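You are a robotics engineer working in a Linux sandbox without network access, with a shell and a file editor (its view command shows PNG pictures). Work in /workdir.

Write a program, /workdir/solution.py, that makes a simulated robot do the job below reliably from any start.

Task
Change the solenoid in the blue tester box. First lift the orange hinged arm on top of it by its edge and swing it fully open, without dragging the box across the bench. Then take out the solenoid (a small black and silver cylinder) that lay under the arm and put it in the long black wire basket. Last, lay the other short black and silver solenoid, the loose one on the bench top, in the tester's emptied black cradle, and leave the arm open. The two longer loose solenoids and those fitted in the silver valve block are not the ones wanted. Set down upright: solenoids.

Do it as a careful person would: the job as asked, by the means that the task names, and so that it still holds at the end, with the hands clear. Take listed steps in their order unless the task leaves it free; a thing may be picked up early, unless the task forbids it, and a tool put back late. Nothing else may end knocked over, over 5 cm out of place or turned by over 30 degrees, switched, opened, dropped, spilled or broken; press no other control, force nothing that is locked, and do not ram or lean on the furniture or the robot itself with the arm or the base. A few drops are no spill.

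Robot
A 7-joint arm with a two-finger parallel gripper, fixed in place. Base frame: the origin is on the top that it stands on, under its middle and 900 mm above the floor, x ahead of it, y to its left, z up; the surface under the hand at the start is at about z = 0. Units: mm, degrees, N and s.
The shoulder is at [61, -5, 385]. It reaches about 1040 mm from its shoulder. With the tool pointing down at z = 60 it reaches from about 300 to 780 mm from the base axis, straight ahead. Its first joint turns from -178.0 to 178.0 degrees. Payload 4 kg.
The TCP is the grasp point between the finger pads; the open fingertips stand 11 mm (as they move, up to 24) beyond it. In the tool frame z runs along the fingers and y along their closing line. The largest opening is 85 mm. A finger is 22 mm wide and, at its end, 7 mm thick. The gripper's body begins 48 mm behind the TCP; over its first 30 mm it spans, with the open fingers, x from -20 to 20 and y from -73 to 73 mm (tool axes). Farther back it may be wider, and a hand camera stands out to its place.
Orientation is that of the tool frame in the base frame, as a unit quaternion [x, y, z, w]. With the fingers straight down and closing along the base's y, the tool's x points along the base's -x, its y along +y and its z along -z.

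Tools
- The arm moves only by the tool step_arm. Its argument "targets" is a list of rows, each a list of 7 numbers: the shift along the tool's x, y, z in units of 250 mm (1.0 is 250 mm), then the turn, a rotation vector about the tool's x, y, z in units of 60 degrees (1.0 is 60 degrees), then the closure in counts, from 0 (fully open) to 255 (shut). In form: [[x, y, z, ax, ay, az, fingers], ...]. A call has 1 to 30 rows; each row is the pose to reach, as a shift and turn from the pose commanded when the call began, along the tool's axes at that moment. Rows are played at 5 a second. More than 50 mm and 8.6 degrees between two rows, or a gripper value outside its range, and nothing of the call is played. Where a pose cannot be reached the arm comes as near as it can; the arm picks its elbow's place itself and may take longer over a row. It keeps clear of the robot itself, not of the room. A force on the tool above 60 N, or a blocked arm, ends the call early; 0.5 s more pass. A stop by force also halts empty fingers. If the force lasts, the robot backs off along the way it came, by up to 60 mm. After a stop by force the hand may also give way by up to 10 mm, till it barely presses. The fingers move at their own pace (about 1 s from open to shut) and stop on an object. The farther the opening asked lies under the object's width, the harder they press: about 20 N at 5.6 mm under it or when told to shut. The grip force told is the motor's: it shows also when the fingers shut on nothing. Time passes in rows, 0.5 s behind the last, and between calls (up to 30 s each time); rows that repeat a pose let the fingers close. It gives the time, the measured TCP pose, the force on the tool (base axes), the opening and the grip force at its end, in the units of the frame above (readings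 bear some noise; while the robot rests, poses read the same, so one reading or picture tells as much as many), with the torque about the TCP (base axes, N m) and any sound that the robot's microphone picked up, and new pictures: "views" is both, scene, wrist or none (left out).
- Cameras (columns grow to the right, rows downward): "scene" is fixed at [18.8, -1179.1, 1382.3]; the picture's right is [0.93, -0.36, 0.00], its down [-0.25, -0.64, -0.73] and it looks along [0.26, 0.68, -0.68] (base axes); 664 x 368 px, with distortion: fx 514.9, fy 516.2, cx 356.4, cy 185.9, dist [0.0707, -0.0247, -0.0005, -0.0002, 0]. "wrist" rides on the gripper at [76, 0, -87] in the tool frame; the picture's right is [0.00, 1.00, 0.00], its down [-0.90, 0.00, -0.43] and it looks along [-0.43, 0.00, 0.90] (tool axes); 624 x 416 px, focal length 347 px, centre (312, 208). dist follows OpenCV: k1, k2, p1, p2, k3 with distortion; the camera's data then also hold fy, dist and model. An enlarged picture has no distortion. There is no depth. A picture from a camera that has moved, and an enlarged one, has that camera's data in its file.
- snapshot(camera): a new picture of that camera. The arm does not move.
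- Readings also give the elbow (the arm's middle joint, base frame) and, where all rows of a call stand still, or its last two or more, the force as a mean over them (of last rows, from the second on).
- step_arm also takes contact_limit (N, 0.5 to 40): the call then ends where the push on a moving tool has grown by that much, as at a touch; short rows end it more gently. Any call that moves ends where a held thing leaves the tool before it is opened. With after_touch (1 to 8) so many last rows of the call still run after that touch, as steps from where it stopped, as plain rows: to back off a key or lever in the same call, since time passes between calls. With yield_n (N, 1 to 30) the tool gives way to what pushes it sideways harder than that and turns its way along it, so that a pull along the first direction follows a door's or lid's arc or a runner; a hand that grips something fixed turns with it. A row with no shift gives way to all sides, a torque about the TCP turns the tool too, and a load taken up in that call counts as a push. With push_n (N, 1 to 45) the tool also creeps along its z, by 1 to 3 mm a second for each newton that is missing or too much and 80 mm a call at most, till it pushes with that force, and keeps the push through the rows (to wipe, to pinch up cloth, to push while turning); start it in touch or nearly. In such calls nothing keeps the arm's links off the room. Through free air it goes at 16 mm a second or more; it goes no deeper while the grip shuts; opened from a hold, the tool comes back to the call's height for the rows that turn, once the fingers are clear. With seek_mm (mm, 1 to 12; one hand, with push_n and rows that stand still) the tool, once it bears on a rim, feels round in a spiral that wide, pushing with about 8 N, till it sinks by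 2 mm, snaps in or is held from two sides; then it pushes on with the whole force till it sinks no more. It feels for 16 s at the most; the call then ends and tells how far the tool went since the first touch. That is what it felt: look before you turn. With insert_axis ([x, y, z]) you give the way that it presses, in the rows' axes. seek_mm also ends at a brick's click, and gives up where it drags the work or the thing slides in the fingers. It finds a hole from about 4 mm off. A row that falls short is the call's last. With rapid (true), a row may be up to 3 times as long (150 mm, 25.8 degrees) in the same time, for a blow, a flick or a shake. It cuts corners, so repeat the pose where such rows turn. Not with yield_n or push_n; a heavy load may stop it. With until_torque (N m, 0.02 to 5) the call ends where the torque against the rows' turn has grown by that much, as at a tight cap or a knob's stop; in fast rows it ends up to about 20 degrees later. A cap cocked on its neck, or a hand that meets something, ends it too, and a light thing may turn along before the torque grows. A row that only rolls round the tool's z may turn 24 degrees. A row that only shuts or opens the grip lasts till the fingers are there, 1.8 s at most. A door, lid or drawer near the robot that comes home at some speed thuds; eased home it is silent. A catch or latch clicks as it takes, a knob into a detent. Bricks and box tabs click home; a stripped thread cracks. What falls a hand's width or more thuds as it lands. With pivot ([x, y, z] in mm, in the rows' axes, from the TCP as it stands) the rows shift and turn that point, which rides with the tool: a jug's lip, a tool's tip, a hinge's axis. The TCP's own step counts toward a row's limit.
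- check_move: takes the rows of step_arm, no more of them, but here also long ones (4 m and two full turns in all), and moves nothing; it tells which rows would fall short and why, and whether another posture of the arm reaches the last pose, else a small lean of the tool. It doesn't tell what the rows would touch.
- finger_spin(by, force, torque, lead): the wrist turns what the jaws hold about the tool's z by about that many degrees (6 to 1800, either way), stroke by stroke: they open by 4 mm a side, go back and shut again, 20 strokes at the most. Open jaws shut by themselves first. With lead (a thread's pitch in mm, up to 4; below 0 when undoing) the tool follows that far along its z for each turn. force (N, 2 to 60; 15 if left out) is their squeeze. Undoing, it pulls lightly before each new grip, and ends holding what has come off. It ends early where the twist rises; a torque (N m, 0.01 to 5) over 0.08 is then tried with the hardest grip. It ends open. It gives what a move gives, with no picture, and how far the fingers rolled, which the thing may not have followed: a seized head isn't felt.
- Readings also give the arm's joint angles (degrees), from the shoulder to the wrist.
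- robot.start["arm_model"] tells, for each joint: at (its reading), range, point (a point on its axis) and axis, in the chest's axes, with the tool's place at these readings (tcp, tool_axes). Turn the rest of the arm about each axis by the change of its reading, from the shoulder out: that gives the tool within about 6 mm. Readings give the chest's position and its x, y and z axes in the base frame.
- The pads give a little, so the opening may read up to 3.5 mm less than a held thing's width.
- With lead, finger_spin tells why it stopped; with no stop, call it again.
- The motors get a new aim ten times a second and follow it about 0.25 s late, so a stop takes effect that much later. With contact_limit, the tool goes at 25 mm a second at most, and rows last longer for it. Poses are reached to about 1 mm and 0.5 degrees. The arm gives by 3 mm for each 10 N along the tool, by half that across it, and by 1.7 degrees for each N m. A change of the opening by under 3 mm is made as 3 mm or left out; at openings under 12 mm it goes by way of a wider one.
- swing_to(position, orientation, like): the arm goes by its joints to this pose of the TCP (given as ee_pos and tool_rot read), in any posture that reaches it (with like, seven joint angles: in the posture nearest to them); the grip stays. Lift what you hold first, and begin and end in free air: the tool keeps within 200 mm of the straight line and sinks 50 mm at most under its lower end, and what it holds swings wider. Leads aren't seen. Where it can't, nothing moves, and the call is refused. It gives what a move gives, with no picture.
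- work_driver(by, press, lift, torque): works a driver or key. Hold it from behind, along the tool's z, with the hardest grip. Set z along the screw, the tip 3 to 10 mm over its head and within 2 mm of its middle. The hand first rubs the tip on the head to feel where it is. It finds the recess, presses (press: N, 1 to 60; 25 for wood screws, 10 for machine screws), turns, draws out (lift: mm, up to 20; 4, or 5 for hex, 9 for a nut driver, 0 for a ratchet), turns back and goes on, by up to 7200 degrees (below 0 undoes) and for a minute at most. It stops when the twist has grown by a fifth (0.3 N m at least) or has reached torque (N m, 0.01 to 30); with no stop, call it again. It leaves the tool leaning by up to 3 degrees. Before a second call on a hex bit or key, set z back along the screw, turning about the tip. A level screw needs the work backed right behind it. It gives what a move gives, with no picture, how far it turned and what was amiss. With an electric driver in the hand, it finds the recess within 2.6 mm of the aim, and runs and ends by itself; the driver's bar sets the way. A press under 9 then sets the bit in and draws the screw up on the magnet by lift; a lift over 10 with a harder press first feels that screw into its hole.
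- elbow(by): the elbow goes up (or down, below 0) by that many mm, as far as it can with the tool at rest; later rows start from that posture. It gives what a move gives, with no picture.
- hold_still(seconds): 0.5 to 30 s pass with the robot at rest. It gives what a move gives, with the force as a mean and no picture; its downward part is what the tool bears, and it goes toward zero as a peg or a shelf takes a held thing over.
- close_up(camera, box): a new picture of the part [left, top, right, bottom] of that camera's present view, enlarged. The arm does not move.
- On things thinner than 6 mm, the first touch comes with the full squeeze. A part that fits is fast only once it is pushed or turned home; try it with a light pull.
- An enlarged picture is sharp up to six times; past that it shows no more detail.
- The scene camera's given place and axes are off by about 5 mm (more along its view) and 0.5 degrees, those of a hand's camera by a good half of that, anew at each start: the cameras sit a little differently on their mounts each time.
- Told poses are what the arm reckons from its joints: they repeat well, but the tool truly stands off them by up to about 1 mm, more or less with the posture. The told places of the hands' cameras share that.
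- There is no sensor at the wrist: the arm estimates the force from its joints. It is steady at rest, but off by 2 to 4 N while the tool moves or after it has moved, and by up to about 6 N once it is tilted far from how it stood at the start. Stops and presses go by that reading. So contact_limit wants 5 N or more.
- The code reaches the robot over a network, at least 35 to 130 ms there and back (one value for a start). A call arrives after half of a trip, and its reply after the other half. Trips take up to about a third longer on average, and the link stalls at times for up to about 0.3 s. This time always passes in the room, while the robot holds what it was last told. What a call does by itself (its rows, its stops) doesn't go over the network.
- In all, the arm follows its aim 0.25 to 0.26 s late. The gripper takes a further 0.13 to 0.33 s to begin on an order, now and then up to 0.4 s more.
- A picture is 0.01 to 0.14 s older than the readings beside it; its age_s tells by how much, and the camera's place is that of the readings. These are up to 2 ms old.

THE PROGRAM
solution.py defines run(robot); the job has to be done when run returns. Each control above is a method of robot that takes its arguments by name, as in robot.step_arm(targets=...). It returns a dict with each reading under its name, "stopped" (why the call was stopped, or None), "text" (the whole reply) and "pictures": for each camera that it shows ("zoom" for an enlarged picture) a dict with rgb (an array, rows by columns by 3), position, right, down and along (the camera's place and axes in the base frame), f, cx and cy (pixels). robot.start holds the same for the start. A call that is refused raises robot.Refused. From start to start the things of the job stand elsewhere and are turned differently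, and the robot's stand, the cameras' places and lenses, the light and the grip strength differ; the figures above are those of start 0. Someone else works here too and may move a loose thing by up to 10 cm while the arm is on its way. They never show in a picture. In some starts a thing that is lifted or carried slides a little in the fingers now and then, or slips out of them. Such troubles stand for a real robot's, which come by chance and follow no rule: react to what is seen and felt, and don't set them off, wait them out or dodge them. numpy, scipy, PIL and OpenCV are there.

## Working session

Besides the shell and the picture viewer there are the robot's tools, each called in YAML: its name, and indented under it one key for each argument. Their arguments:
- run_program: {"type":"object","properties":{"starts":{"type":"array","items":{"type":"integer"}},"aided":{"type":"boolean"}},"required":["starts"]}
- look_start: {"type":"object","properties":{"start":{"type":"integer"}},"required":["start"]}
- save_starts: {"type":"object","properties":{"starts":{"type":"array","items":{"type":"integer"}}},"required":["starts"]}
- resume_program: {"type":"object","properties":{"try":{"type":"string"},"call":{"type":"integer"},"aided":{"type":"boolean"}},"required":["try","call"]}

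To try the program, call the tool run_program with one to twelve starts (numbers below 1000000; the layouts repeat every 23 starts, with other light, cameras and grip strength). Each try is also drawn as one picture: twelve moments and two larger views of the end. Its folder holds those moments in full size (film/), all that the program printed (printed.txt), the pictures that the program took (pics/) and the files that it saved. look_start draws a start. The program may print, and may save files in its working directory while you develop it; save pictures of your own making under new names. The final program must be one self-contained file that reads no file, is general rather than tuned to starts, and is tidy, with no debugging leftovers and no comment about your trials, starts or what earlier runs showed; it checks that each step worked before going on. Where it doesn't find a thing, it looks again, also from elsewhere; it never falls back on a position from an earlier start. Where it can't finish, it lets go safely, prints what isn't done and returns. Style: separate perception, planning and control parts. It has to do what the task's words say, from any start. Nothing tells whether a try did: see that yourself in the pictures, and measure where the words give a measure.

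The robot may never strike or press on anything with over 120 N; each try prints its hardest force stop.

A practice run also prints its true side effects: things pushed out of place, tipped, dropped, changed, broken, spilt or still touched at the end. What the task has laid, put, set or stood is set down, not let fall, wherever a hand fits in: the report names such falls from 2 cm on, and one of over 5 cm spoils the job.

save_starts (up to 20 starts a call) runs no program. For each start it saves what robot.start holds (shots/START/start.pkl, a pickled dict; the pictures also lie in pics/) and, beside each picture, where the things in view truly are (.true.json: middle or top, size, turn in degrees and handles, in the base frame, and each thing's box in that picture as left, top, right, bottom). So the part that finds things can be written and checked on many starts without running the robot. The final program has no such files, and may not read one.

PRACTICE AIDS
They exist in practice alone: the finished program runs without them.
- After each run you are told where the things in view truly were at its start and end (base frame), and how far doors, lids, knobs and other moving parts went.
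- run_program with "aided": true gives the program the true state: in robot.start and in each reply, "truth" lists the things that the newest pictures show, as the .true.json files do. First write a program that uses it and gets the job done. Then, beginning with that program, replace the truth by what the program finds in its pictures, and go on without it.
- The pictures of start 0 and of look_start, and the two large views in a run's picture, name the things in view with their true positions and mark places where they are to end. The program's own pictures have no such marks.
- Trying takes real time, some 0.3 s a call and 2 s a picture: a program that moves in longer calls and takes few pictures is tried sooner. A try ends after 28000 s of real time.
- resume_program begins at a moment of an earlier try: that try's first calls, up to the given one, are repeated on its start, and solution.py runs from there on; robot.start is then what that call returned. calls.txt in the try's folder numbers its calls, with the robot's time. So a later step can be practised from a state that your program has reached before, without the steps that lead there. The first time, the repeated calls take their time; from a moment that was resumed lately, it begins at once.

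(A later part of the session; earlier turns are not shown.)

run_program:
  starts: [152,153,154,155,156,157,158,159,160,161,162,163]

```text
start 152: the program ran to its end; ended at 186 s after 87 calls; force stops 0; side effects: none; picture: runs/030_start152/film.png
truly, at the start (base frame, mm): probe arm middle [526.0, 74.0, 115.0], turned to 0.1 degrees (shut -9.0, open 106.0); spare solenoid middle [515.0, 51.0, 94.0], turned -45.0 degrees; mesh basket top [875.0, -109.0, 5.0], turned 104.0 degrees; lock-up solenoid middle [421.0, -365.0, 16.0], turned 90.0 degrees; tester cradle top [509.0, 57.0, 79.0], turned -45.0 degrees; solenoid tester middle [509.0, 57.0, 60.0], turned -45.0 degrees; ultrasonic bath plug middle [490.0, 490.0, 270.0], turned -45.0 degrees; bath lid middle [276.0, 361.0, 205.0], turned -45.0 degrees; solenoid tester plug middle [688.0, 292.0, 200.0], turned -45.0 degrees; ultrasonic bath cord middle [447.0, 474.0, 68.0]; ultrasonic bath middle [276.0, 361.0, 93.0], turned -45.0 degrees; lid middle [205.0, 629.0, 216.0], turned -45.0 degrees; solenoid tester cord middle [628.0, 229.0, 38.0]
truly, at the end (base frame, mm): probe arm middle [564.0, 112.0, 152.0], turned to 106.0 degrees (shut -9.0, open 106.0); spare solenoid middle [859.0, -20.0, 19.0], turned -75.0 degrees; mesh basket top [875.0, -109.0, 5.0], turned 104.0 degrees; lock-up solenoid middle [508.0, 56.0, 95.0], turned -45.0 degrees; tester cradle top [509.0, 57.0, 79.0], turned -45.0 degrees; solenoid tester middle [509.0, 57.0, 60.0], turned -45.0 degrees; tester on key middle [480.0, -29.0, 35.0], slid to -0.0 (shut 0.0, open 2.0); test key middle [509.0, -57.0, 35.0], slid to -0.0 (shut 0.0, open 2.0); solenoid tester plug middle [688.0, 292.0, 200.0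], turned -45.0 degrees; solenoid tester cord middle [628.0, 229.0, 38.0]; servo cover middle [339.0, -85.0, 6.0], turned -45.0 degrees; steel parts dish middle [438.0, -170.0, 21.0], turned -45.0 degrees; bath heat key middle [280.0, 224.0, 45.0], slid to -0.0 (shut 0.0, open 2.0); funnel middle [240.0, 14.0, 63.0], turned -45.0 degrees; bath lid middle [276.0, 361.0, 205.0], turned -45.0 degrees; ultrasonic bath plug middle [490.0, 490.0, 270.0], turned -45.0 degrees
truly, parts that move: probe arm turns from -9 (shut) to 106 (open) degrees: 0.1 at the start, 0.1 to 106 on the way, 106 at the end; tester on key slides from 0 (shut) to 2 (open) mm: -0 at the start, -0 to -0 on the way, -0 at the end; test key slides from 0 (shut) to 2 (open) mm: -0 at the start, -0 to -0 on the way, -0 at the end; pliers handle turns from 0 (shut) to 24 (open) degrees: -0 at the start, -0 to -0 on the way, -0 at the end; bath heat key slides from 0 (shut) to 2 (open) mm: -0 at the start, -0 to -0 on the way, -0 at the end
Done: the old solenoid is in the basket, the new one in the cradle, and the orange arm is open.

start 153: the program ran to its end; ended at 188 s after 88 calls; force stops 0; side effects: none; picture: runs/030_start153/film.png
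truly, at the start (base frame, mm): probe arm middle [526.0, 74.0, 115.0], turned to 0.1 degrees (shut -9.0, open 106.0); spare solenoid middle [515.0, 51.0, 94.0], turned -45.0 degrees; mesh basket top [875.0, -100.0, 5.0], turned 120.0 degrees; lock-up solenoid middle [148.0, -318.0, 16.0], turned 2.0 degrees; tester cradle top [509.0, 57.0, 79.0], turned -45.0 degrees; solenoid tester middle [509.0, 57.0, 60.0], turned -45.0 degrees
truly, at the end (base frame, mm): probe arm middle [564.0, 112.0, 152.0], turned to 106.0 degrees (shut -9.0, open 106.0); spare solenoid middle [828.0, -5.0, 19.0], turned -54.0 degrees; mesh basket top [875.0, -100.0, 5.0], turned 120.0 degrees; lock-up solenoid middle [511.0, 57.0, 95.0], turned -45.0 degrees; tester cradle top [509.0, 57.0, 79.0], turned -45.0 degrees; solenoid tester middle [509.0, 57.0, 60.0], turned -45.0 degrees; tester on key middle [480.0, -29.0, 35.0], slid to -0.0 (shut 0.0, open 2.0); test key middle [509.0, -57.0, 35.0], slid to -0.0 (shut 0.0, open 2.0); solenoid tester plug middle [688.0, 292.0, 200.0], turned -45.0 degrees; solenoid tester cord middle [628.0, 229.0, 38.0]; servo cover middle [339.0, -85.0, 6.0], turned -45.0 degrees; steel parts dish middle [438.0, -170.0, 21.0], turned -45.0 degrees; bath heat key middle [280.0, 224.0, 45.0], slid to -0.0 (shut 0.0, open 2.0); funnel middle [240.0, 14.0, 63.0], turned -45.0 degrees; bath lid middle [276.0, 361.0, 205.0], turned -45.0 degrees; ultrasonic bath plug middle [490.0, 490.0, 270.0], turned -45.0 degrees
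truly, parts that move: probe arm turns from -9 (shut) to 106 (open) degrees: 0.1 at the start, 0.1 to 106 on the way, 106 at the end; tester on key slides from 0 (shut) to 2 (open) mm: -0 at the start, -0 to -0 on the way, -0 at the end; test key slides from 0 (shut) to 2 (open) mm: -0 at the start, -0 to -0 on the way, -0 at the end; bath heat key slides from 0 (shut) to 2 (open) mm: -0 at the start, -0 to -0 on the way, -0 at the end
Done: the old solenoid is in the basket, the new one in the cradle, and the orange arm is open.

start 154: the program ran to its end; ended at 347 s after 179 calls; force stops 0; side effects: none; picture: runs/030_start154/film.png
truly, at the start (base frame, mm): probe arm middle [455.0, 145.0, 115.0], turned to 0.1 degrees (shut -9.0, open 106.0); spare solenoid middle [444.0, 121.0, 94.0], turned -45.0 degrees; mesh basket top [898.0, -28.0, 5.0], turned -46.0 degrees; lock-up solenoid middle [269.0, -395.0, 16.0], turned -16.0 degrees; tester cradle top [438.0, 127.0, 79.0], turned -45.0 degrees; solenoid tester middle [438.0, 127.0, 60.0], turned -45.0 degrees; test key middle [438.0, 14.0, 35.0], slid to -0.0 (shut 0.0, open 2.0); steel parts dish middle [368.0, -99.0, 21.0], turned -45.0 degrees; valve body bolt middle [637.0, -229.0, 4.0], turned 175.0 degrees; valve body bolt middle [632.0, -243.0, 4.0], turned 178.0 degrees; valve body bolt middle [629.0, -263.0, 4.0], turned -156.0 degrees; spacer sleeve middle [589.0, -293.0, 4.0], turned -45.0 degrees; valve body bolt middle [631.0, -275.0, 4.0], turned 176.0 degrees
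truly, at the end (base frame, mm): probe arm middle [455.0, 145.0, 115.0], turned to 0.1 degrees (shut -9.0, open 106.0); spare solenoid middle [444.0, 121.0, 94.0], turned -45.0 degrees; mesh basket top [898.0, -28.0, 5.0], turned -46.0 degrees; lock-up solenoid middle [269.0, -395.0, 16.0], turned -16.0 degrees; tester cradle top [438.0, 127.0, 79.0], turned -45.0 degrees; solenoid tester middle [438.0, 127.0, 60.0], turned -45.0 degrees; test key middle [438.0, 14.0, 35.0], slid to -0.0 (shut 0.0, open 2.0); solenoid tester plug middle [617.0, 363.0, 200.0], turned -45.0 degrees; steel parts dish middle [368.0, -99.0, 21.0], turned -45.0 degrees; servo cover middle [269.0, -14.0, 6.0], turned -45.0 degrees; solenoid tester cord middle [558.0, 299.0, 38.0]; funnel middle [170.0, 85.0, 63.0], turned -45.0 degrees; bath lid middle [205.0, 431.0, 205.0], turned -45.0 degrees
truly, parts that move: probe arm turns from -9 (shut) to 106 (open) degrees: 0.1 at the start, 0.1 to 0.1 on the way, 0.1 at the end; test key slides from 0 (shut) to 2 (open) mm: -0 at the start, -0 to -0 on the way, -0 at the end; tester on key slides from 0 (shut) to 2 (open) mm: -0 at the start, -0 to -0 on the way, -0 at the end
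Trying again: the orange arm is no longer where it was.
Trying again: the orange arm is no longer where it was.
Trying again: the orange arm is no longer where it was.
Trying again: the orange arm is no longer where it was.
Trying again: the orange arm is no longer where it was.
Trying again: the orange arm is no longer where it was.
Trying again: the orange arm is no longer where it was.
Trying again: the orange arm is no longer where it was.
Trying again: the orange arm is no longer where it was.
Trying again: the orange arm is no longer where it was.
Trying again: the orange arm is no longer where it was.
Trying again: the orange arm is no longer where it was.
Trying again: the orange arm is no longer where it was.
Trying again: the orange arm is no longer where it was.
Trying again: the orange arm is no longer where it was.
Trying again: the orange arm is no longer where it was.
Stopped, because the orange arm is no longer where it was.
Not done: open the orange arm; put the old solenoid in the basket; lay the new solenoid in the cradle; leave the orange arm open.

start 155: the program ran to its end; ended at 1257 s after 584 calls; force stops 0; side effects: none; picture: runs/030_start155/film.png
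truly, at the start (base frame, mm): probe arm middle [526.0, 74.0, 115.0], turned to 0.1 degrees (shut -9.0, open 106.0); spare solenoid middle [515.0, 51.0, 94.0], turned -45.0 degrees; mesh basket top [969.0, -99.0, 5.0], turned -46.0 degrees; lock-up solenoid middle [327.0, -241.0, 16.0], turned -25.0 degrees; tester cradle top [509.0, 57.0, 79.0], turned -45.0 degrees; solenoid tester middle [509.0, 57.0, 60.0], turned -45.0 degrees; steel parts dish middle [438.0, -170.0, 21.0], turned -45.0 degrees
truly, at the end (base frame, mm): probe arm middle [564.0, 112.0, 152.0], turned to 106.0 degrees (shut -9.0, open 106.0); spare solenoid middle [839.0, -9.0, 29.0], turned 150.0 degrees; lock-up solenoid middle [327.0, -241.0, 16.0], turned -25.0 degrees; tester cradle top [509.0, 57.0, 79.0], turned -45.0 degrees; solenoid tester middle [509.0, 57.0, 60.0], turned -45.0 degrees; press lever middle [6.0, 671.0, 370.0], turned to -0.0 degrees (shut 0.0, open 126.0); lid middle [205.0, 629.0, 216.0], turned -45.0 degrees; bath lid middle [276.0, 361.0, 205.0], turned -45.0 degrees; press ram middle [-92.0, 658.0, 233.0], slid to -0.0 (shut 0.0, open 45.0); measuring jug middle [56.0, 467.0, 73.0], turned 45.0 degrees; gearbox fluid bottle middle [205.0, 629.0, 112.0], turned -45.0 degrees; pump hub bush middle [-99.0, 382.0, 45.0], slid to 0.0 (shut 0.0, open 15.0); ultrasonic bath middle [276.0, 361.0, 93.0], turned -45.0 degrees; pump hub middle [-99.0, 382.0, 20.0], turned -45.0 degrees; sun gear bush middle [-198.0, 452.0, 45.0], slid to 0.0 (shut 0.0, open 15.0); bath start key middle [252.0, 252.0, 45.0], slid to -0.0 (shut 0.0, open 2.0)
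truly, parts that move: probe arm turns from -9 (shut) to 106 (open) degrees: 0.1 at the start, 0.1 to 106 on the way, 106 at the end; tester on key slides from 0 (shut) to 2 (open) mm: -0 at the start, -0 to -0 on the way, -0 at the end; test key slides from 0 (shut) to 2 (open) mm: -0 at the start, -0 to -0 on the way, -0 at the end; bath heat key slides from 0 (shut) to 2 (open) mm: -0 at the start, -0 to -0 on the way, -0 at the end; bath start key slides from 0 (shut) to 2 (open) mm: -0 at the start, -0 to -0 on the way, -0 at the end; pliers handle turns from 0 (shut) to 24 (open) degrees: -0 at the start, -0 to -0 on the way, -0 at the end; press lever turns from 0 (shut) to 126 (open) degrees: -0 at the start, -0 to -0 on the way, -0 at the end; press ram slides from 0 (shut) to 45 (open) mm: -0 at the start, -0 to -0 on the way, -0 at the end
Trying again: the solenoid slipped out of the fingers.
Trying again: the fingers met something beside the old solenoid.
Trying again: the fingers closed to 25 mm instead of 35.
Stopped, because the old solenoid was not found.
Not done: put the old solenoid in the basket; lay the new solenoid in the cradle; leave the orange arm open.

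start 156: the program ran to its end; ended at 188 s after 90 calls; force stops 0; side effects: none; picture: runs/030_start156/film.png
truly, at the start (base frame, mm): probe arm middle [562.0, 38.0, 115.0], turned to 0.1 degrees (shut -9.0, open 106.0); spare solenoid middle [550.0, 15.0, 94.0], turned -45.0 degrees; mesh basket top [956.0, -143.0, 5.0], turned -35.0 degrees; lock-up solenoid middle [298.0, -355.0, 16.0], turned -119.0 degrees; tester cradle top [544.0, 21.0, 79.0], turned -45.0 degrees; solenoid tester middle [544.0, 21.0, 60.0], turned -45.0 degrees; tester on key middle [516.0, -64.0, 35.0], slid to -0.0 (shut 0.0, open 2.0); bath lid middle [311.0, 325.0, 205.0], turned -45.0 degrees; test key middle [544.0, -92.0, 35.0], slid to -0.0 (shut 0.0, open 2.0); funnel middle [276.0, -21.0, 63.0], turned -45.0 degrees; bath heat key middle [316.0, 188.0, 45.0], slid to -0.0 (shut 0.0, open 2.0); solenoid tester plug middle [723.0, 257.0, 200.0], turned -45.0 degrees; servo cover middle [375.0, -120.0, 6.0], turned -45.0 degrees; bath start key middle [287.0, 217.0, 45.0], slid to -0.0 (shut 0.0, open 2.0); steel parts dish middle [474.0, -205.0, 21.0], turned -45.0 degrees; solenoid tester cord middle [664.0, 193.0, 38.0]
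truly, at the end (base frame, mm): probe arm middle [600.0, 77.0, 152.0], turned to 106.0 degrees (shut -9.0, open 106.0); spare solenoid middle [901.0, -92.0, 19.0], turned -41.0 degrees; lock-up solenoid middle [544.0, 23.0, 95.0], turned 135.0 degrees; tester cradle top [544.0, 21.0, 79.0], turned -45.0 degrees; solenoid tester middle [544.0, 21.0, 60.0], turned -45.0 degrees; tester on key middle [516.0, -64.0, 35.0], slid to -0.0 (shut 0.0, open 2.0); test key middle [544.0, -92.0, 35.0], slid to -0.0 (shut 0.0, open 2.0); solenoid tester plug middle [723.0, 257.0, 200.0], turned -45.0 degrees; solenoid tester cord middle [664.0, 193.0, 38.0]; servo cover middle [375.0, -120.0, 6.0], turned -45.0 degrees; steel parts dish middle [474.0, -205.0, 21.0], turned -45.0 degrees; bath heat key middle [316.0, 188.0, 45.0], slid to -0.0 (shut 0.0, open 2.0); funnel middle [276.0, -21.0, 63.0], turned -45.0 degrees; bath lid middle [311.0, 325.0, 205.0], turned -45.0 degrees; bath start key middle [287.0, 217.0, 45.0], slid to -0.0 (shut 0.0, open 2.0); ultrasonic bath plug middle [525.0, 455.0, 270.0], turned -45.0 degrees
truly, parts that move: probe arm turns from -9 (shut) to 106 (open) degrees: 0.1 at the start, 0.1 to 106 on the way, 106 at the end; tester on key slides from 0 (shut) to 2 (open) mm: -0 at the start, -0 to -0 on the way, -0 at the end; test key slides from 0 (shut) to 2 (open) mm: -0 at the start, -0 to -0 on the way, -0 at the end; bath heat key slides from 0 (shut) to 2 (open) mm: -0 at the start, -0 to -0 on the way, -0 at the end; bath start key slides from 0 (shut) to 2 (open) mm: -0 at the start, -0 to -0 on the way, -0 at the end
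Done: the old solenoid is in the basket, the new one in the cradle, and the orange arm is open.

start 157: the program ran to its end; ended at 188 s after 86 calls; force stops 0; side effects: none; picture: runs/030_start157/film.png
truly, at the start (base frame, mm): probe arm middle [562.0, 109.0, 115.0], turned to 0.1 degrees (shut -9.0, open 106.0); spare solenoid middle [550.0, 86.0, 94.0], turned -45.0 degrees; mesh basket top [871.0, -94.0, 5.0], turned -83.0 degrees; lock-up solenoid middle [433.0, -320.0, 16.0], turned 41.0 degrees; tester cradle top [544.0, 92.0, 79.0], turned -45.0 degrees; solenoid tester middle [544.0, 92.0, 60.0], turned -45.0 degrees; bath lid middle [311.0, 396.0, 205.0], turned -45.0 degrees; ultrasonic bath plug middle [525.0, 526.0, 270.0], turned -45.0 degrees; bath heat key middle [315.0, 259.0, 45.0], slid to -0.0 (shut 0.0, open 2.0); bath start key middle [287.0, 287.0, 45.0], slid to -0.0 (shut 0.0, open 2.0); solenoid tester plug middle [723.0, 328.0, 200.0], turned -45.0 degrees; ultrasonic bath middle [311.0, 396.0, 93.0], turned -45.0 degrees
truly, at the end (base frame, mm): probe arm middle [600.0, 147.0, 152.0], turned to 106.0 degrees (shut -9.0, open 106.0); spare solenoid middle [881.0, -66.0, 19.0], turned -79.0 degrees; mesh basket top [871.0, -94.0, 5.0], turned -83.0 degrees; lock-up solenoid middle [544.0, 93.0, 95.0], turned -45.0 degrees; tester cradle top [544.0, 92.0, 79.0], turned -45.0 degrees; solenoid tester middle [544.0, 92.0, 60.0], turned -45.0 degrees; tester on key middle [516.0, 7.0, 35.0], slid to -0.0 (shut 0.0, open 2.0); test key middle [544.0, -22.0, 35.0], slid to -0.0 (shut 0.0, open 2.0); solenoid tester plug middle [723.0, 328.0, 200.0], turned -45.0 degrees; solenoid tester cord middle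 [664.0, 264.0, 38.0]; servo cover middle [375.0, -49.0, 6.0], turned -45.0 degrees; steel parts dish middle [474.0, -134.0, 21.0], turned -45.0 degrees; bath heat key middle [315.0, 259.0, 45.0], slid to -0.0 (shut 0.0, open 2.0); funnel middle [276.0, 50.0, 63.0], turned -45.0 degrees; bath lid middle [311.0, 396.0, 205.0], turned -45.0 degrees; ultrasonic bath plug middle [525.0, 526.0, 270.0], turned -45.0 degrees
truly, parts that move: probe arm turns from -9 (shut) to 106 (open) degrees: 0.1 at the start, 0.1 to 106 on the way, 106 at the end; bath heat key slides from 0 (shut) to 2 (open) mm: -0 at the start, -0 to -0 on the way, -0 at the end; bath start key slides from 0 (shut) to 2 (open) mm: -0 at the start, -0 to -0 on the way, -0 at the end; tester on key slides from 0 (shut) to 2 (open) mm: -0 at the start, -0 to -0 on the way, -0 at the end; test key slides from 0 (shut) to 2 (open) mm: -0 at the start, -0 to -0 on the way, -0 at the end; pliers handle turns from 0 (shut) to 24 (open) degrees: -0 at the start, -0 to -0 on the way, -0 at the end
Done: the old solenoid is in the basket, the new one in the cradle, and the orange arm is open.

start 158: the program ran to its end; ended at 717 s after 307 calls; force stops 0; side effects: none; picture: runs/030_start158/film.png
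truly, at the start (base frame, mm): probe arm middle [526.0, 74.0, 115.0], turned to 0.1 degrees (shut -9.0, open 106.0); spare solenoid middle [515.0, 51.0, 94.0], turned -45.0 degrees; lock-up solenoid middle [480.0, -381.0, 16.0], turned -89.0 degrees; tester cradle top [509.0, 57.0, 79.0], turned -45.0 degrees; solenoid tester middle [509.0, 57.0, 60.0], turned -45.0 degrees; bath lid middle [276.0, 361.0, 205.0], turned -45.0 degrees; ultrasonic bath plug middle [490.0, 490.0, 270.0], turned -45.0 degrees; solenoid tester plug middle [688.0, 292.0, 200.0], turned -45.0 degrees; bath heat key middle [280.0, 224.0, 45.0], slid to -0.0 (shut 0.0, open 2.0); bath start key middle [252.0, 252.0, 45.0], slid to -0.0 (shut 0.0, open 2.0); ultrasonic bath middle [276.0, 361.0, 93.0], turned -45.0 degrees; solenoid tester cord middle [628.0, 229.0, 38.0]; tester on key middle [480.0, -29.0, 35.0], slid to -0.0 (shut 0.0, open 2.0); funnel middle [240.0, 14.0, 63.0], turned -45.0 degrees; test key middle [509.0, -57.0, 35.0], slid to -0.0 (shut 0.0, open 2.0); ultrasonic bath cord middle [447.0, 474.0, 68.0]
truly, at the end (base frame, mm): probe arm middle [564.0, 112.0, 152.0], turned to 106.0 degrees (shut -9.0, open 106.0); spare solenoid middle [753.0, -100.0, 19.0], turned 126.0 degrees; lock-up solenoid middle [510.0, 57.0, 95.0], turned 135.0 degrees; tester cradle top [509.0, 57.0, 79.0], turned -45.0 degrees; solenoid tester middle [509.0, 57.0, 60.0], turned -45.0 degrees; tester on key middle [480.0, -29.0, 35.0], slid to -0.0 (shut 0.0, open 2.0); test key middle [509.0, -57.0, 35.0], slid to -0.0 (shut 0.0, open 2.0); solenoid tester plug middle [688.0, 292.0, 200.0], turned -45.0 degrees; solenoid tester cord middle [628.0, 229.0, 38.0]; servo cover middle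 [339.0, -85.0, 6.0], turned -45.0 degrees; steel parts dish middle [438.0, -169.0, 21.0], turned -45.0 degrees; bath heat key middle [280.0, 224.0, 45.0], slid to -0.0 (shut 0.0, open 2.0); funnel middle [240.0, 14.0, 63.0], turned -45.0 degrees; bath lid middle [276.0, 361.0, 205.0], turned -45.0 degrees; bath start key middle [252.0, 252.0, 45.0], slid to -0.0 (shut 0.0, open 2.0); ultrasonic bath plug middle [490.0, 490.0, 270.0], turned -45.0 degrees
truly, parts that move: probe arm turns from -9 (shut) to 106 (open) degrees: 0.1 at the start, 0.1 to 106 on the way, 106 at the end; bath heat key slides from 0 (shut) to 2 (open) mm: -0 at the start, -0 to -0 on the way, -0 at the end; bath start key slides from 0 (shut) to 2 (open) mm: -0 at the start, -0 to -0 on the way, -0 at the end; tester on key slides from 0 (shut) to 2 (open) mm: -0 at the start, -0 to -0 on the way, -0 at the end; test key slides from 0 (shut) to 2 (open) mm: -0 at the start, -0 to -0 on the way, -0 at the end; pliers handle turns from 0 (shut) to 24 (open) degrees: -0 at the start, -0 to -0 on the way, -0 at the end
Trying again: the solenoid slipped out of the fingers.
Trying again: the solenoid slipped out of the fingers.
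Trying again: the new solenoid is no longer where it was.
Trying again: the solenoid slipped out of the fingers.
Trying again: the solenoid slipped out of the fingers.
Trying again: the solenoid slipped out of the fingers.
Done: the old solenoid is in the basket, the new one in the cradle, and the orange arm is open.

start 159: the program ran to its end; ended at 187 s after 84 calls; force stops 0; side effects: none; picture: runs/030_start159/film.png
truly, at the start (base frame, mm): probe arm middle [562.0, 39.0, 115.0], turned to 0.1 degrees (shut -9.0, open 106.0); spare solenoid middle [550.0, 15.0, 94.0], turned -45.0 degrees; mesh basket top [870.0, -45.0, 5.0], turned 137.0 degrees; lock-up solenoid middle [376.0, -497.0, 16.0], turned -130.0 degrees; tester cradle top [544.0, 21.0, 79.0], turned -45.0 degrees; solenoid tester middle [544.0, 21.0, 60.0], turned -45.0 degrees; steel parts dish middle [474.0, -205.0, 21.0], turned -45.0 degrees
truly, at the end (base frame, mm): probe arm middle [600.0, 77.0, 152.0], turned to 106.0 degrees (shut -9.0, open 106.0); spare solenoid middle [796.0, 5.0, 20.0], turned -45.0 degrees; mesh basket top [870.0, -45.0, 5.0], turned 137.0 degrees; lock-up solenoid middle [544.0, 21.0, 95.0], turned -45.0 degrees; tester cradle top [544.0, 21.0, 79.0], turned -45.0 degrees; solenoid tester middle [544.0, 21.0, 60.0], turned -45.0 degrees; tester on key middle [516.0, -64.0, 35.0], slid to -0.0 (shut 0.0, open 2.0); test key middle [544.0, -92.0, 35.0], slid to -0.0 (shut 0.0, open 2.0); solenoid tester plug middle [723.0, 257.0, 200.0], turned -45.0 degrees; solenoid tester cord middle [664.0, 193.0, 38.0]; servo cover middle [375.0, -120.0, 6.0], turned -45.0 degrees; steel parts dish middle [474.0, -205.0, 21.0], turned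 -45.0 degrees; bath heat key middle [315.0, 188.0, 45.0], slid to -0.0 (shut 0.0, open 2.0); funnel middle [276.0, -21.0, 63.0], turned -45.0 degrees; bath lid middle [311.0, 325.0, 205.0], turned -45.0 degrees; mesh basket middle [870.0, -45.0, 72.0], turned 137.0 degrees
truly, parts that move: probe arm turns from -9 (shut) to 106 (open) degrees: 0.1 at the start, 0.1 to 106 on the way, 106 at the end; tester on key slides from 0 (shut) to 2 (open) mm: -0 at the start, -0 to -0 on the way, -0 at the end; test key slides from 0 (shut) to 2 (open) mm: -0 at the start, -0 to -0 on the way, -0 at the end; pliers handle turns from 0 (shut) to 24 (open) degrees: -0 at the start, -0 to -0 on the way, -0 at the end; bath heat key slides from 0 (shut) to 2 (open) mm: -0 at the start, -0 to -0 on the way, -0 at the end
Done: the old solenoid is in the basket, the new one in the cradle, and the orange arm is open.

start 160: the program ran to its end; ended at 1453 s after 644 calls; force stops 0; side effects: none; picture: runs/030_start160/film.png
truly, at the start (base frame, mm): probe arm middle [370.0, 474.0, 115.0], turned to 0.1 degrees (shut -9.0, open 106.0); spare solenoid middle [378.0, 450.0, 94.0], turned 0.0 degrees; lock-up solenoid middle [367.0, 100.0, 16.0], turned -127.0 degrees; tester cradle top [370.0, 450.0, 79.0], turned 0.0 degrees; solenoid tester middle [370.0, 450.0, 60.0], turned 0.0 degrees; tester on key middle [410.0, 369.0, 35.0], slid to -0.0 (shut 0.0, open 2.0); steel parts dish middle [480.0, 240.0, 21.0], turned 0.0 degrees; test key middle [450.0, 369.0, 35.0], slid to -0.0 (shut 0.0, open 2.0)
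truly, at the end (base frame, mm): probe arm middle [370.0, 528.0, 152.0], turned to 106.0 degrees (shut -9.0, open 106.0); spare solenoid middle [660.0, 473.0, 19.0], turned 4.0 degrees; lock-up solenoid middle [387.0, 451.0, 95.0], turned 0.0 degrees; tester cradle top [370.0, 450.0, 79.0], turned 0.0 degrees; solenoid tester middle [370.0, 450.0, 60.0], turned 0.0 degrees; tester on key middle [410.0, 369.0, 35.0], slid to -0.0 (shut 0.0, open 2.0); test key middle [450.0, 369.0, 35.0], slid to -0.0 (shut 0.0, open 2.0); solenoid tester plug middle [330.0, 743.0, 200.0], turned 0.0 degrees; solenoid tester cord middle [333.0, 656.0, 38.0]; servo cover middle [350.0, 230.0, 6.0], turned 0.0 degrees; steel parts dish middle [479.0, 241.0, 21.0], turned 2.0 degrees; bath heat key middle [90.0, 406.0, 45.0], slid to -0.0 (shut 0.0, open 2.0); funnel middle [210.0, 230.0, 63.0], turned 0.0 degrees; bath lid middle [-10.0, 500.0, 205.0], turned 0.0 degrees; bath start key middle [50.0, 406.0, 45.0], slid to -0.0 (shut 0.0, open 2.0); ultrasonic bath plug middle [50.0, 743.0, 270.0], turned 0.0 degrees
truly, parts that move: probe arm turns from -9 (shut) to 106 (open) degrees: 0.1 at the start, 0.1 to 106 on the way, 106 at the end; tester on key slides from 0 (shut) to 2 (open) mm: -0 at the start, -0 to -0 on the way, -0 at the end; test key slides from 0 (shut) to 2 (open) mm: -0 at the start, -0 to -0 on the way, -0 at the end; bath heat key slides from 0 (shut) to 2 (open) mm: -0 at the start, -0 to -0 on the way, -0 at the end; bath start key slides from 0 (shut) to 2 (open) mm: -0 at the start, -0 to -0 on the way, -0 at the end; pliers handle turns from 0 (shut) to 24 (open) degrees: -0 at the start, -0 to -0 on the way, -0 at the end
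Trying again: the solenoid slipped out of the fingers.
Trying again: the solenoid slipped out of the fingers.
Trying again: the solenoid slipped out of the fingers.
The old solenoid fell into the basket; it lies upright there.
Trying again: the solenoid slipped out of the fingers.
Trying again: the fingers met something beside the new solenoid.
Trying again: the fingers met something beside the new solenoid.
Trying again: the solenoid slipped out of the fingers.
Trying again: the new solenoid is no longer where it was.
Trying again: the solenoid slipped out of the fingers.
Done: the old solenoid is in the basket, the new one in the cradle, and the orange arm is open.

start 161: the program ran to its end; ended at 194 s after 92 calls; force stops 0; side effects: none; picture: runs/030_start161/film.png
truly, at the start (base frame, mm): probe arm middle [456.0, 215.0, 115.0], turned to 0.1 degrees (shut -9.0, open 106.0); spare solenoid middle [444.0, 192.0, 94.0], turned -45.0 degrees; mesh basket top [802.0, -20.0, 5.0], turned 173.0 degrees; lock-up solenoid middle [335.0, -179.0, 16.0], turned -96.0 degrees; tester cradle top [438.0, 198.0, 79.0], turned -45.0 degrees; solenoid tester middle [438.0, 198.0, 60.0], turned -45.0 degrees; test key middle [438.0, 84.0, 35.0], slid to -0.0 (shut 0.0, open 2.0); tester on key middle [410.0, 113.0, 35.0], slid to -0.0 (shut 0.0, open 2.0); steel parts dish middle [368.0, -28.0, 21.0], turned -45.0 degrees; servo cover middle [269.0, 57.0, 6.0], turned -45.0 degrees; solenoid tester plug middle [617.0, 434.0, 200.0], turned -45.0 degrees
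truly, at the end (base frame, mm): probe arm middle [494.0, 253.0, 152.0], turned to 106.0 degrees (shut -9.0, open 106.0); spare solenoid middle [759.0, -44.0, 19.0], turned -7.0 degrees; lock-up solenoid middle [441.0, 198.0, 95.0], turned 136.0 degrees; tester cradle top [438.0, 198.0, 79.0], turned -45.0 degrees; solenoid tester middle [438.0, 198.0, 60.0], turned -45.0 degrees; tester on key middle [410.0, 113.0, 35.0], slid to -0.0 (shut 0.0, open 2.0); test key middle [438.0, 84.0, 35.0], slid to -0.0 (shut 0.0, open 2.0); solenoid tester plug middle [617.0, 434.0, 200.0], turned -45.0 degrees; solenoid tester cord middle [558.0, 370.0, 38.0]; servo cover middle [269.0, 57.0, 6.0], turned -45.0 degrees; steel parts dish middle [368.0, -28.0, 21.0], turned -45.0 degrees; bath heat key middle [209.0, 365.0, 45.0], slid to -0.0 (shut 0.0, open 2.0); funnel middle [170.0, 156.0, 63.0], turned -45.0 degrees; bath lid middle [205.0, 502.0, 205.0], turned -45.0 degrees; ultrasonic bath plug middle [419.0, 632.0, 270.0], turned -45.0 degrees
truly, parts that move: probe arm turns from -9 (shut) to 106 (open) degrees: 0.1 at the start, 0.1 to 106 on the way, 106 at the end; test key slides from 0 (shut) to 2 (open) mm: -0 at the start, -0 to -0 on the way, -0 at the end; tester on key slides from 0 (shut) to 2 (open) mm: -0 at the start, -0 to -0 on the way, -0 at the end; pliers handle turns from 0 (shut) to 24 (open) degrees: -0 at the start, -0 to -0 on the way, -0 at the end; bath heat key slides from 0 (shut) to 2 (open) mm: -0 at the start, -0 to -0 on the way, -0 at the end
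Done: the old solenoid is in the basket, the new one in the cradle, and the orange arm is open.

start 162: the program ran to its end; ended at 201 s after 90 calls; force stops 0; side effects: none; picture: runs/030_start162/film.png
truly, at the start (base frame, mm): probe arm middle [526.0, 74.0, 115.0], turned to 0.1 degrees (shut -9.0, open 106.0); spare solenoid middle [515.0, 51.0, 94.0], turned -45.0 degrees; mesh basket top [868.0, -75.0, 5.0], turned -57.0 degrees; lock-up solenoid middle [219.0, -417.0, 16.0], turned -57.0 degrees; tester cradle top [509.0, 57.0, 79.0], turned -45.0 degrees; solenoid tester middle [509.0, 57.0, 60.0], turned -45.0 degrees
truly, at the end (base frame, mm): probe arm middle [564.0, 112.0, 152.0], turned to 106.0 degrees (shut -9.0, open 106.0); spare solenoid middle [807.0, 12.0, 20.0], turned -57.0 degrees; mesh basket top [868.0, -75.0, 5.0], turned -57.0 degrees; lock-up solenoid middle [509.0, 58.0, 95.0], turned -45.0 degrees; tester cradle top [509.0, 57.0, 79.0], turned -45.0 degrees; solenoid tester middle [509.0, 57.0, 60.0], turned -45.0 degrees; tester on key middle [480.0, -29.0, 35.0], slid to -0.0 (shut 0.0, open 2.0); test key middle [509.0, -57.0, 35.0], slid to -0.0 (shut 0.0, open 2.0); solenoid tester plug middle [688.0, 292.0, 200.0], turned -45.0 degrees; solenoid tester cord middle [628.0, 229.0, 38.0]; servo cover middle [339.0, -85.0, 6.0], turned -45.0 degrees; steel parts dish middle [438.0, -170.0, 21.0], turned -45.0 degrees; bath heat key middle [280.0, 224.0, 45.0], slid to -0.0 (shut 0.0, open 2.0); funnel middle [240.0, 14.0, 63.0], turned -45.0 degrees; bath lid middle [276.0, 361.0, 205.0], turned -45.0 degrees
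truly, parts that move: probe arm turns from -9 (shut) to 106 (open) degrees: 0.1 at the start, 0.1 to 106 on the way, 106 at the end; tester on key slides from 0 (shut) to 2 (open) mm: -0 at the start, -0 to -0 on the way, -0 at the end; test key slides from 0 (shut) to 2 (open) mm: -0 at the start, -0 to -0 on the way, -0 at the end; bath heat key slides from 0 (shut) to 2 (open) mm: -0 at the start, -0 to -0 on the way, -0 at the end
Done: the old solenoid is in the basket, the new one in the cradle, and the orange arm is open.

start 163: the program ran to its end; ended at 329 s after 142 calls; force stops 0; side effects: none; picture: runs/030_start163/film.png
truly, at the start (base frame, mm): probe arm middle [526.0, 74.0, 115.0], turned to 0.1 degrees (shut -9.0, open 106.0); spare solenoid middle [515.0, 51.0, 94.0], turned -45.0 degrees; mesh basket top [920.0, -76.0, 5.0], turned -38.0 degrees; lock-up solenoid middle [302.0, -225.0, 16.0], turned 80.0 degrees; tester cradle top [509.0, 57.0, 79.0], turned -45.0 degrees; solenoid tester middle [509.0, 57.0, 60.0], turned -45.0 degrees
truly, at the end (base frame, mm): probe arm middle [564.0, 112.0, 152.0], turned to 106.0 degrees (shut -9.0, open 106.0); spare solenoid middle [856.0, -1.0, 19.0], turned -47.0 degrees; mesh basket top [920.0, -76.0, 5.0], turned -38.0 degrees; lock-up solenoid middle [508.0, 55.0, 94.0], turned 136.0 degrees; tester cradle top [509.0, 57.0, 79.0], turned -45.0 degrees; solenoid tester middle [509.0, 57.0, 60.0], turned -45.0 degrees; tester on key middle [480.0, -29.0, 35.0], slid to -0.0 (shut 0.0, open 2.0); test key middle [509.0, -57.0, 35.0], slid to -0.0 (shut 0.0, open 2.0); solenoid tester plug middle [688.0, 292.0, 200.0], turned -45.0 degrees; solenoid tester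 cord middle [629.0, 228.0, 38.0]; servo cover middle [339.0, -85.0, 6.0], turned -45.0 degrees; steel parts dish middle [438.0, -170.0, 21.0], turned -45.0 degrees; bath heat key middle [280.0, 224.0, 45.0], slid to -0.0 (shut 0.0, open 2.0); funnel middle [240.0, 14.0, 63.0], turned -45.0 degrees; bath lid middle [276.0, 361.0, 205.0], turned -45.0 degrees; bath start key middle [252.0, 252.0, 45.0], slid to -0.0 (shut 0.0, open 2.0)
truly, parts that move: probe arm turns from -9 (shut) to 106 (open) degrees: 0.1 at the start, 0.1 to 106 on the way, 106 at the end; tester on key slides from 0 (shut) to 2 (open) mm: -0 at the start, -0 to -0 on the way, -0 at the end; test key slides from 0 (shut) to 2 (open) mm: -0 at the start, -0 to -0 on the way, -0 at the end; bath heat key slides from 0 (shut) to 2 (open) mm: -0 at the start, -0 to -0 on the way, -0 at the end; bath start key slides from 0 (shut) to 2 (open) mm: -0 at the start, -0 to -0 on the way, -0 at the end
Trying again: the new solenoid is no longer where it was.
Done: the old solenoid is in the basket, the new one in the cradle, and the orange arm is open.
```

```bash
cd /workdir/dev; head -30 ../runs/030_start154/debug.txt; cat p2_tester.py; grep -h 'arm beside' ../runs/0{19,22,23,27,30}*/debug.txt | awk '{print $4}' | sort -n | tr '\n' ' '
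```

```text
  #1 t=None snapshot scene
  #3 t=None snapshot wrist
  #5 t=None close_up wrist
  #7 t=None close_up wrist
  #9 t=None close_up wrist
tester [434.3 123.8] -45.0 [2.9 4.1 12.0 1.1 -0.8 -0.0] 0.13
  #11 t=None snapshot wrist
arm 102.0 0.38
  #14 t=None snapshot wrist
refit [-48.6 -96.2] 41.1 0.13
arm -8.00 0.82
  #17 t=None snapshot wrist
arm beside 108.0 0.37
SETBACK the orange arm is no longer where it was
  #22 t=None snapshot wrist
refit [117.0 -47.0] -9.30 0.04
arm 101.0 0.38
  #25 t=None snapshot wrist
refit [-48.6 -95.3] 38.1 0.13
arm -8.00 0.82
  #28 t=None snapshot wrist
arm beside 109.0 0.37
SETBACK the orange arm is no longer where it was
  #32 t=None snapshot wrist
arm 102.0 0.38
  #35 t=None snapshot wrist
refit [-45.7 -99.1] 39.9 0.12
arm -8.00 0.83
  #39 t=None snapshot wrist
arm beside 109.0 0.37
# ---- the tester -----------------------------------------------------------------------

def orange_map(view):
    red, green, blue = blur(view.rgb.astype(np.float32), 0.7).transpose(2, 0, 1)
    return (ramp((red - blue) / (red + blue + 20), 0.16, 0.26) * ramp((red - green) / (red + green + 20), 0.07, 0.12)
            * ramp((green - blue) / (red + 20), 0.04, 0.10))


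def blue_map(view):
    red, _, blue = blur(view.rgb.astype(np.float32), 1.0).transpose(2, 0, 1)
    return ramp((blue - red) / (blue + red + 20), 0.06, 0.14)


def rectangle_outline(half_x, half_y, z, step):
    along_x = np.linspace(-half_x, half_x, int(2 * half_x / step) + 1)
    along_y = np.linspace(-half_y, half_y, int(2 * half_y / step) + 1)
    return np.vstack([lattice(along_x, (-half_y, half_y), [z]), lattice((-half_x, half_x), along_y, [z])])


def find_tester(view):
    """Rough pose of the tester, as a shut orange plate on a blue box; None if it is not seen."""
    orange, blue = orange_map(view), blue_map(view)
    painted = np.maximum(orange, blue)
    plate = Tester.arm_points(lattice(np.linspace(-40, 40, 7), np.linspace(8, 73, 6), [3]), 0)
    rim = rectangle_outline(Tester.HALF_LENGTH - 7, Tester.HALF_DEPTH - 7, Tester.TOP, 12)
    beyond = [rectangle_outline(Tester.HALF_LENGTH + 10, Tester.HALF_DEPTH + 10, z, 12) for z in (0, Tester.TOP)]

    def score(poses):
        seen = lambda image, points: sample(image, view.project(place_flat(points, poses)))
        spill = np.minimum(seen(blue, beyond[0]), seen(blue, beyond[1])).mean(1)
        return (seen(orange, plate).mean(1) + seen(painted, rim).mean(1) + seen(blue, rim).mean(1)) / 3 - spill

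    best, best_score = None, 0.62
    count, _, stats, middles = cv2.connectedComponentsWithStats((orange > 0.5).astype(np.uint8))
    for index in range(1, count):
        middle = view.on_level(middles[index], Tester.HINGE[2])
        if not 1200 < stats[index, cv2.CC_STAT_AREA] / view.pixels_per_mm(middle) ** 2 < 14000:
            continue
        guesses = np.array([[*(middle - plate[:, 1].mean() * heading(yaw + 90))[:2], yaw] for yaw in range(0, 360, 5)])
        found, value = climb(score, guesses[np.argmax(score(guesses))], (4, 4, 3), 3)
        if value > best_score:
            best, best_score = Pose.flat(*found), value
    return best


def arm_edges(view, tester, angle):
    """The side and free edges of the orange arm that form its outline in a view: (start, end) pairs."""
    eye = tester.to_local(view.camera.p)
    half, length, thick = np.array([Tester.ARM_HALF_WIDTH, Tester.ARM_LENGTH, Tester.ARM_HALF_THICKNESS]) - Tester.ARM_BEVEL
    edges = []
    for start, end, outward in (((-half, 14), (-half, length - 4), (-1, 0)), ((half, 14), (half, length - 4), (1, 0)),
                                ((-half + 4, length), (-16, length), (0, 1)), ((16, length), (half - 4, length), (0, 1))):
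        origin, tip = Tester.arm_points([(*start, 0), (*np.add(start, outward), 0)], angle)
        level = -thick if (eye - origin) @ (tip - origin) > 0 else thick
        edges.append(Tester.arm_points([(*start, level), (*end, level)], angle))
    return edges


def trace_arm(view, tester, reach):
    """Pixels on the outline of the shut arm, sought within `reach` mm of where it is expected."""
    red, _, blue = blur(view.rgb.astype(np.float32), 0.8).transpose(2, 0, 1)
    warmth, orange = red - blue, orange_map(view)
    middle = view.project(tester.to_world(Tester.arm_points([0, Tester.ARM_LENGTH / 2, 0], 0)))
    scale = view.pixels_per_mm(tester.to_world(Tester.HINGE))
    offsets = np.arange(-reach * scale, reach * scale, 0.25)
    traced = []
    for edge in arm_edges(view, tester, 0):
        ends = view.project(tester.to_world(edge))
        normal = unit([ends[1, 1] - ends[0, 1], ends[0, 0] - ends[1, 0]])
        normal *= np.sign(normal @ (ends[0] - middle))
        pixels = []
        for foot in np.linspace(*ends, 14):
            line = foot + offsets[:, None] * normal
            inside = np.flatnonzero(sample(orange, line) > 0.5)
            if not len(inside) or not 16 <= inside[-1] < len(offsets) - 16:
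                continue
            near = slice(inside[-1] - 16, inside[-1] + 17)
            profile = sample(warmth, line[near], np.nan)
            if np.isfinite(profile).all():
                pixels.append(line[near][np.flatnonzero(profile >= (profile[:6].mean() + profile[-6:].mean()) / 2)[-1]])
        if len(pixels) >= 5:
            traced.append((edge, np.array(pixels)))
    return traced


def calibrate_on_tester(pictures, tester):
    """The tester's exact pose and the hand camera's mounting error, from views of the shut arm.

    Returns (pose, error, mean misfit in mm)."""
    state = np.array([*tester.p[:2], tester.yaw, 0, 0, 0, 0, 0, 0])
    expected_error = np.array([3, 3, 5, 0.35, 0.35, 0.35])
    misfit = np.inf
    for reach in (12, 5, 3):
        traces = [trace_arm(View(picture, state[3:]), Pose.flat(*state[:3]), reach) for picture in pictures]
        if sum(len(trace) >= 3 for trace in traces) < 2:
            return tester, np.zeros(6), np.inf

        def residuals(change):
            values, gaps = state + change, []
            pose = Pose.flat(*values[:3])
            for picture, trace in zip(pictures, traces):
                view = View(picture, values[3:])
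                for edge, pixels in trace:
                    start, end = view.project(pose.to_world(edge))
                    gaps.append((pixels - start) @ unit([end[1] - start[1], start[0] - end[0]])
                                / view.pixels_per_mm(pose.to_world(edge[0])))
            return np.concatenate(gaps + [values[3:] / expected_error * 0.8])

        fit = least_squares(residuals, np.zeros(9), loss="soft_l1", f_scale=0.4)
        state, misfit = state + fit.x, float(np.abs(fit.fun[:-6]).mean())
    return Pose.flat(*state[:3]), state[3:], misfit


def arm_angle(view, tester):
    """The arm's opening angle that best explains the orange in a view, and how well (0 to 1)."""
    free = view.free_mask() > 0
    slab = lambda margin, angle: view.project(tester.to_world(Tester.arm_points(lattice(
        (-Tester.ARM_HALF_WIDTH - margin, Tester.ARM_HALF_WIDTH + margin), (3, Tester.ARM_LENGTH + margin), (-3, 3)), angle)))

    def filled(pixels):
        mask = np.zeros(free.shape, np.uint8)
        cv2.fillConvexPoly(mask, cv2.convexHull(np.round(pixels).astype(np.int32)), 1)
        return (mask > 0) & free

    swept = filled(np.vstack([slab(10, angle) for angle in range(-10, 120, 10)]))
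    count, labels, stats, _ = cv2.connectedComponentsWithStats(((orange_map(view) > 0.5) & swept).astype(np.uint8))
    if count < 2:
        return 0.0, 0.0
    areas = stats[1:, cv2.CC_STAT_AREA]
    patches = np.isin(labels, 1 + np.flatnonzero(areas > 0.04 * areas.max()))
    whole = filled(np.argwhere(patches)[:, ::-1])  # glare and the contact strips leave holes in the orange
    angles = np.arange(-9.0, Tester.ARM_OPEN + 4)
    overlaps = [max((mask & orange).sum() / (mask | orange).sum() for orange in (patches, whole))
                for mask in (filled(slab(0, angle)) for angle in angles)]
    return float(angles[np.argmax(overlaps)]), float(max(overlaps))


def refit_tester(view, tester, half_hidden=False):
    """The tester's pose from the outline of the cradle's black base on the blue top; None if that is not near.

    The given pose, which is more exact, stands unless the tester has been shifted."""
    red, _, blue = view.rgb.astype(np.float32).transpose(2, 0, 1)
    painted = blue_map(view) > 0.5
    if not painted.any():
        return None
    tint = np.clip((blue - red) / np.median((blue - red)[painted]), 0, 1.2)
    tint = np.where((view.free_mask() > 0) & (orange_map(view) < 0.5), tint, np.float32("nan"))
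    scale = view.pixels_per_mm(tester.to_world(UP * Tester.CRADLE_FLOOR))
    half_x, half_y = Tester.BASE_HALF_LENGTH, Tester.BASE_HALF_DEPTH
    sides = [(lattice([sign * half_x], np.linspace(-30, 30, 16), [0]), sign * X) for sign in (-1, 1)]
    sides += [(lattice(np.linspace(-48, 48, 16), [sign * half_y], [0]), sign * Y) for sign in (-1, 1)]
    eye = tester.to_local(view.camera.p)
    edge = np.vstack([points + UP * (Tester.TOP if (eye - points[0]) @ outward > 0 else Tester.CRADLE_FLOOR)
                      for points, outward in sides])
    outward = np.repeat([outward for _, outward in sides], 16, 0)
    rows = lattice(range(-110, 111, 5), range(-110, 111, 5), range(-30, 31, 6)) + [*tester.p[:2], tester.yaw]
    for gap in (6, 3, 1.5):
        image = blur(tint, 0.3 * gap * scale)
        seen = lambda points, poses: sample(image, view.project(place_flat(points, poses)), np.nan)
        score = lambda poses: np.nan_to_num(seen(edge + gap * outward, poses) - seen(edge - gap * outward, poses)).mean(1)
        row, value = climb(score, rows[np.argmax(score(rows))], np.full(3, 0.4 * gap), 2)
        rows = row[None]
    DEBUG('refit', tester.to_local(Pose.flat(*row).p)[:2], row[2] - tester.yaw, value)
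    if value < (0.22 if half_hidden else 0.4):
        return None
    return tester if is_near(Pose.flat(*row), tester, 2, 1.5) else Pose.flat(*row)


0.37 0.37 0.37 0.37 0.37 0.37 0.37 0.37 0.37 0.37 0.37 0.37 0.37 0.37 0.37 0.37 0.84 0.86 0.86 0.88 0.88 0.88 0.88 0.89 0.90 0.90 0.91 0.91 0.91 0.92 0.92 0.92 0.92 0.92 0.92 0.92 0.93 0.93 0.93 0.93 0.93 0.93 0.94 0.94 0.94 0.94 0.94 0.95 0.95 0.95 0.95 0.95 0.95 0.95 0.96 0.96 0.96 0.96 0.96 0.96 0.96 0.96 0.96 0.96 0.97 0.97 0.97 0.97 0.97 0.97 0.97 0.97 0.97 0.97 
```

```bash
cd /workdir/dev; cat p1_view.py
```

```text
# ======================================================================================
# Perception
# ======================================================================================

FIT_ERRORS = (ArithmeticError, LookupError, ValueError, cv2.error)  # from a picture that shows nothing to fit to


class View:
    """A picture with its camera. `error` corrects the told camera pose (shift, rotation vector)."""

    def __init__(self, picture, error=np.zeros(6), hand=None):
        self.picture, self.hand = picture, hand
        self.rgb = picture["rgb"]
        told = np.column_stack([picture["right"], picture["down"], picture["along"]])
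        self.camera = (Pose(np.array(picture["position"], float), told)
                       * Pose(error[:3], Rotation.from_rotvec(error[3:], degrees=True).as_matrix()))
        self.focal = np.array([picture["f"], picture.get("fy", picture["f"])])
        self.centre = np.array([picture["cx"], picture["cy"]]) - 0.5
        self.distortion = np.array(picture.get("dist", np.zeros(5)), float)
        self.size = np.array(self.rgb.shape[1::-1])

    def project(self, points):
        local = self.camera.to_local(points)
        xy = np.clip(local[..., :2] / np.maximum(local[..., 2:], 1.0), -1.3, 1.3)
        if self.distortion.any():
            k1, k2, p1, p2, k3 = self.distortion
            x, y = xy[..., 0], xy[..., 1]
            r2 = x * x + y * y
            gain = 1 + r2 * (k1 + r2 * (k2 + r2 * k3))
            xy = np.stack([x * gain + 2 * p1 * x * y + p2 * (r2 + 2 * x * x),
                           y * gain + p1 * (r2 + 2 * y * y) + 2 * p2 * x * y], -1)
        return xy * self.focal + self.centre

    def on_level(self, pixel, z):
        """Where the ray through a pixel meets the level plane at height z."""
        xy = ((np.asarray(pixel, float) - self.centre) / self.focal).reshape(1, 1, 2)
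        ray = self.camera.R @ np.append(cv2.undistortPoints(xy, np.eye(3), self.distortion).ravel(), 1.0)
        return self.camera.p + ray * (z - self.camera.p[2]) / min(ray[2], -1e-3)

    def pixels_per_mm(self, point):
        return self.focal[0] / max(self.camera.to_local(point)[2], 1.0)

    def free_mask(self):
        """1 where the picture shows the room, 0 where the robot's own hand may be in the way."""
        mask = np.ones(self.rgb.shape[:2], np.uint8)
        for corners in self.hand or ():
            if self.camera.to_local(corners)[:, 2].min() > 10:
                cv2.fillConvexPoly(mask, cv2.convexHull(self.project(corners).astype(np.int32)), 0)
        return mask.astype(np.float32)

    def brightness(self):
        """Log brightness, so that differences are contrasts; NaN where the hand is in the way."""
        return np.where(self.free_mask() > 0, np.log(self.rgb.astype(np.float32).mean(2) + 12), np.float32("nan"))


def sample(image, pixels, outside=0.0):
    """Interpolated image values at pixel positions of any shape."""
    flat = np.asarray(pixels, np.float32).reshape(-1, 2)
    count = len(flat)
    padded = np.zeros((-(-count // 1024) * 1024, 2), np.float32)
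    padded[:count] = flat
    values = cv2.remap(image, padded.reshape(-1, 1024, 2), None, cv2.INTER_LINEAR,
                       borderMode=cv2.BORDER_CONSTANT, borderValue=(outside,) * 4)
    return values.reshape((-1,) + image.shape[2:])[:count].reshape(np.shape(pixels)[:-1] + image.shape[2:])


def blur(image, sigma):
    return cv2.GaussianBlur(image, (0, 0), max(sigma, 0.3))


def ramp(value, low, high):
    return np.clip((value - low) / (high - low), 0, 1).astype(np.float32)


def place_flat(points, poses):
    """Model points (n, 3) carried to each of the level poses (m, [x, y, yaw]): (m, n, 3)."""
    cos, sin = np.cos(np.radians(poses[:, 2:3])), np.sin(np.radians(poses[:, 2:3]))
    x, y, z = points.T
    return np.stack([poses[:, :1] + cos * x - sin * y, poses[:, 1:2] + sin * x + cos * y,
                     np.broadcast_to(z, (len(poses), len(z)))], -1)


def climb(score, start, steps, rounds):
    """Pattern search for the highest score; `score` takes a batch of parameter rows."""
    best, steps = np.array(start, float), np.array(steps, float)
    moves = lattice(*[(0, -1, 1) if step else (0,) for step in steps])
    for _ in range(rounds):
        for _ in range(8):
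            scores = score(best + moves * steps)
            choice = int(np.argmax(scores))
            if choice == 0:
                break
            best = best + moves[choice] * steps
        steps = steps / 2
    return best, float(scores.max())


def evolve(score, start, spread, rounds, count=60):
    """Cross-entropy search for the highest score, for many coupled parameters; `score` takes a batch of rows."""
    random = np.random.default_rng(0)
    best = mean = np.array(start, float)
    covariance = np.diag(np.square(spread))
    for _ in range(rounds):
        rows = np.vstack([best, random.multivariate_normal(mean, covariance, count)])
        scores = score(rows)
        elite = rows[np.argsort(-scores)[:count // 6]]
        covariance = 0.45 * covariance + 0.4 * (elite - mean).T @ (elite - mean) / len(elite)
        best, mean = elite[0], elite.mean(0)
    return best, float(scores.max())


def distinct_peaks(rows, scores, spacing, count):
    """The best-scoring parameter rows, no two of them within `spacing` in every parameter."""
    peaks, scores = [], np.array(scores, float)
    while len(peaks) < count and np.isfinite(scores).any():
        peaks.append(rows[np.argmax(scores)])
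        scores[(np.abs(rows - peaks[-1]) < spacing).all(1)] = -np.inf
    return peaks
```

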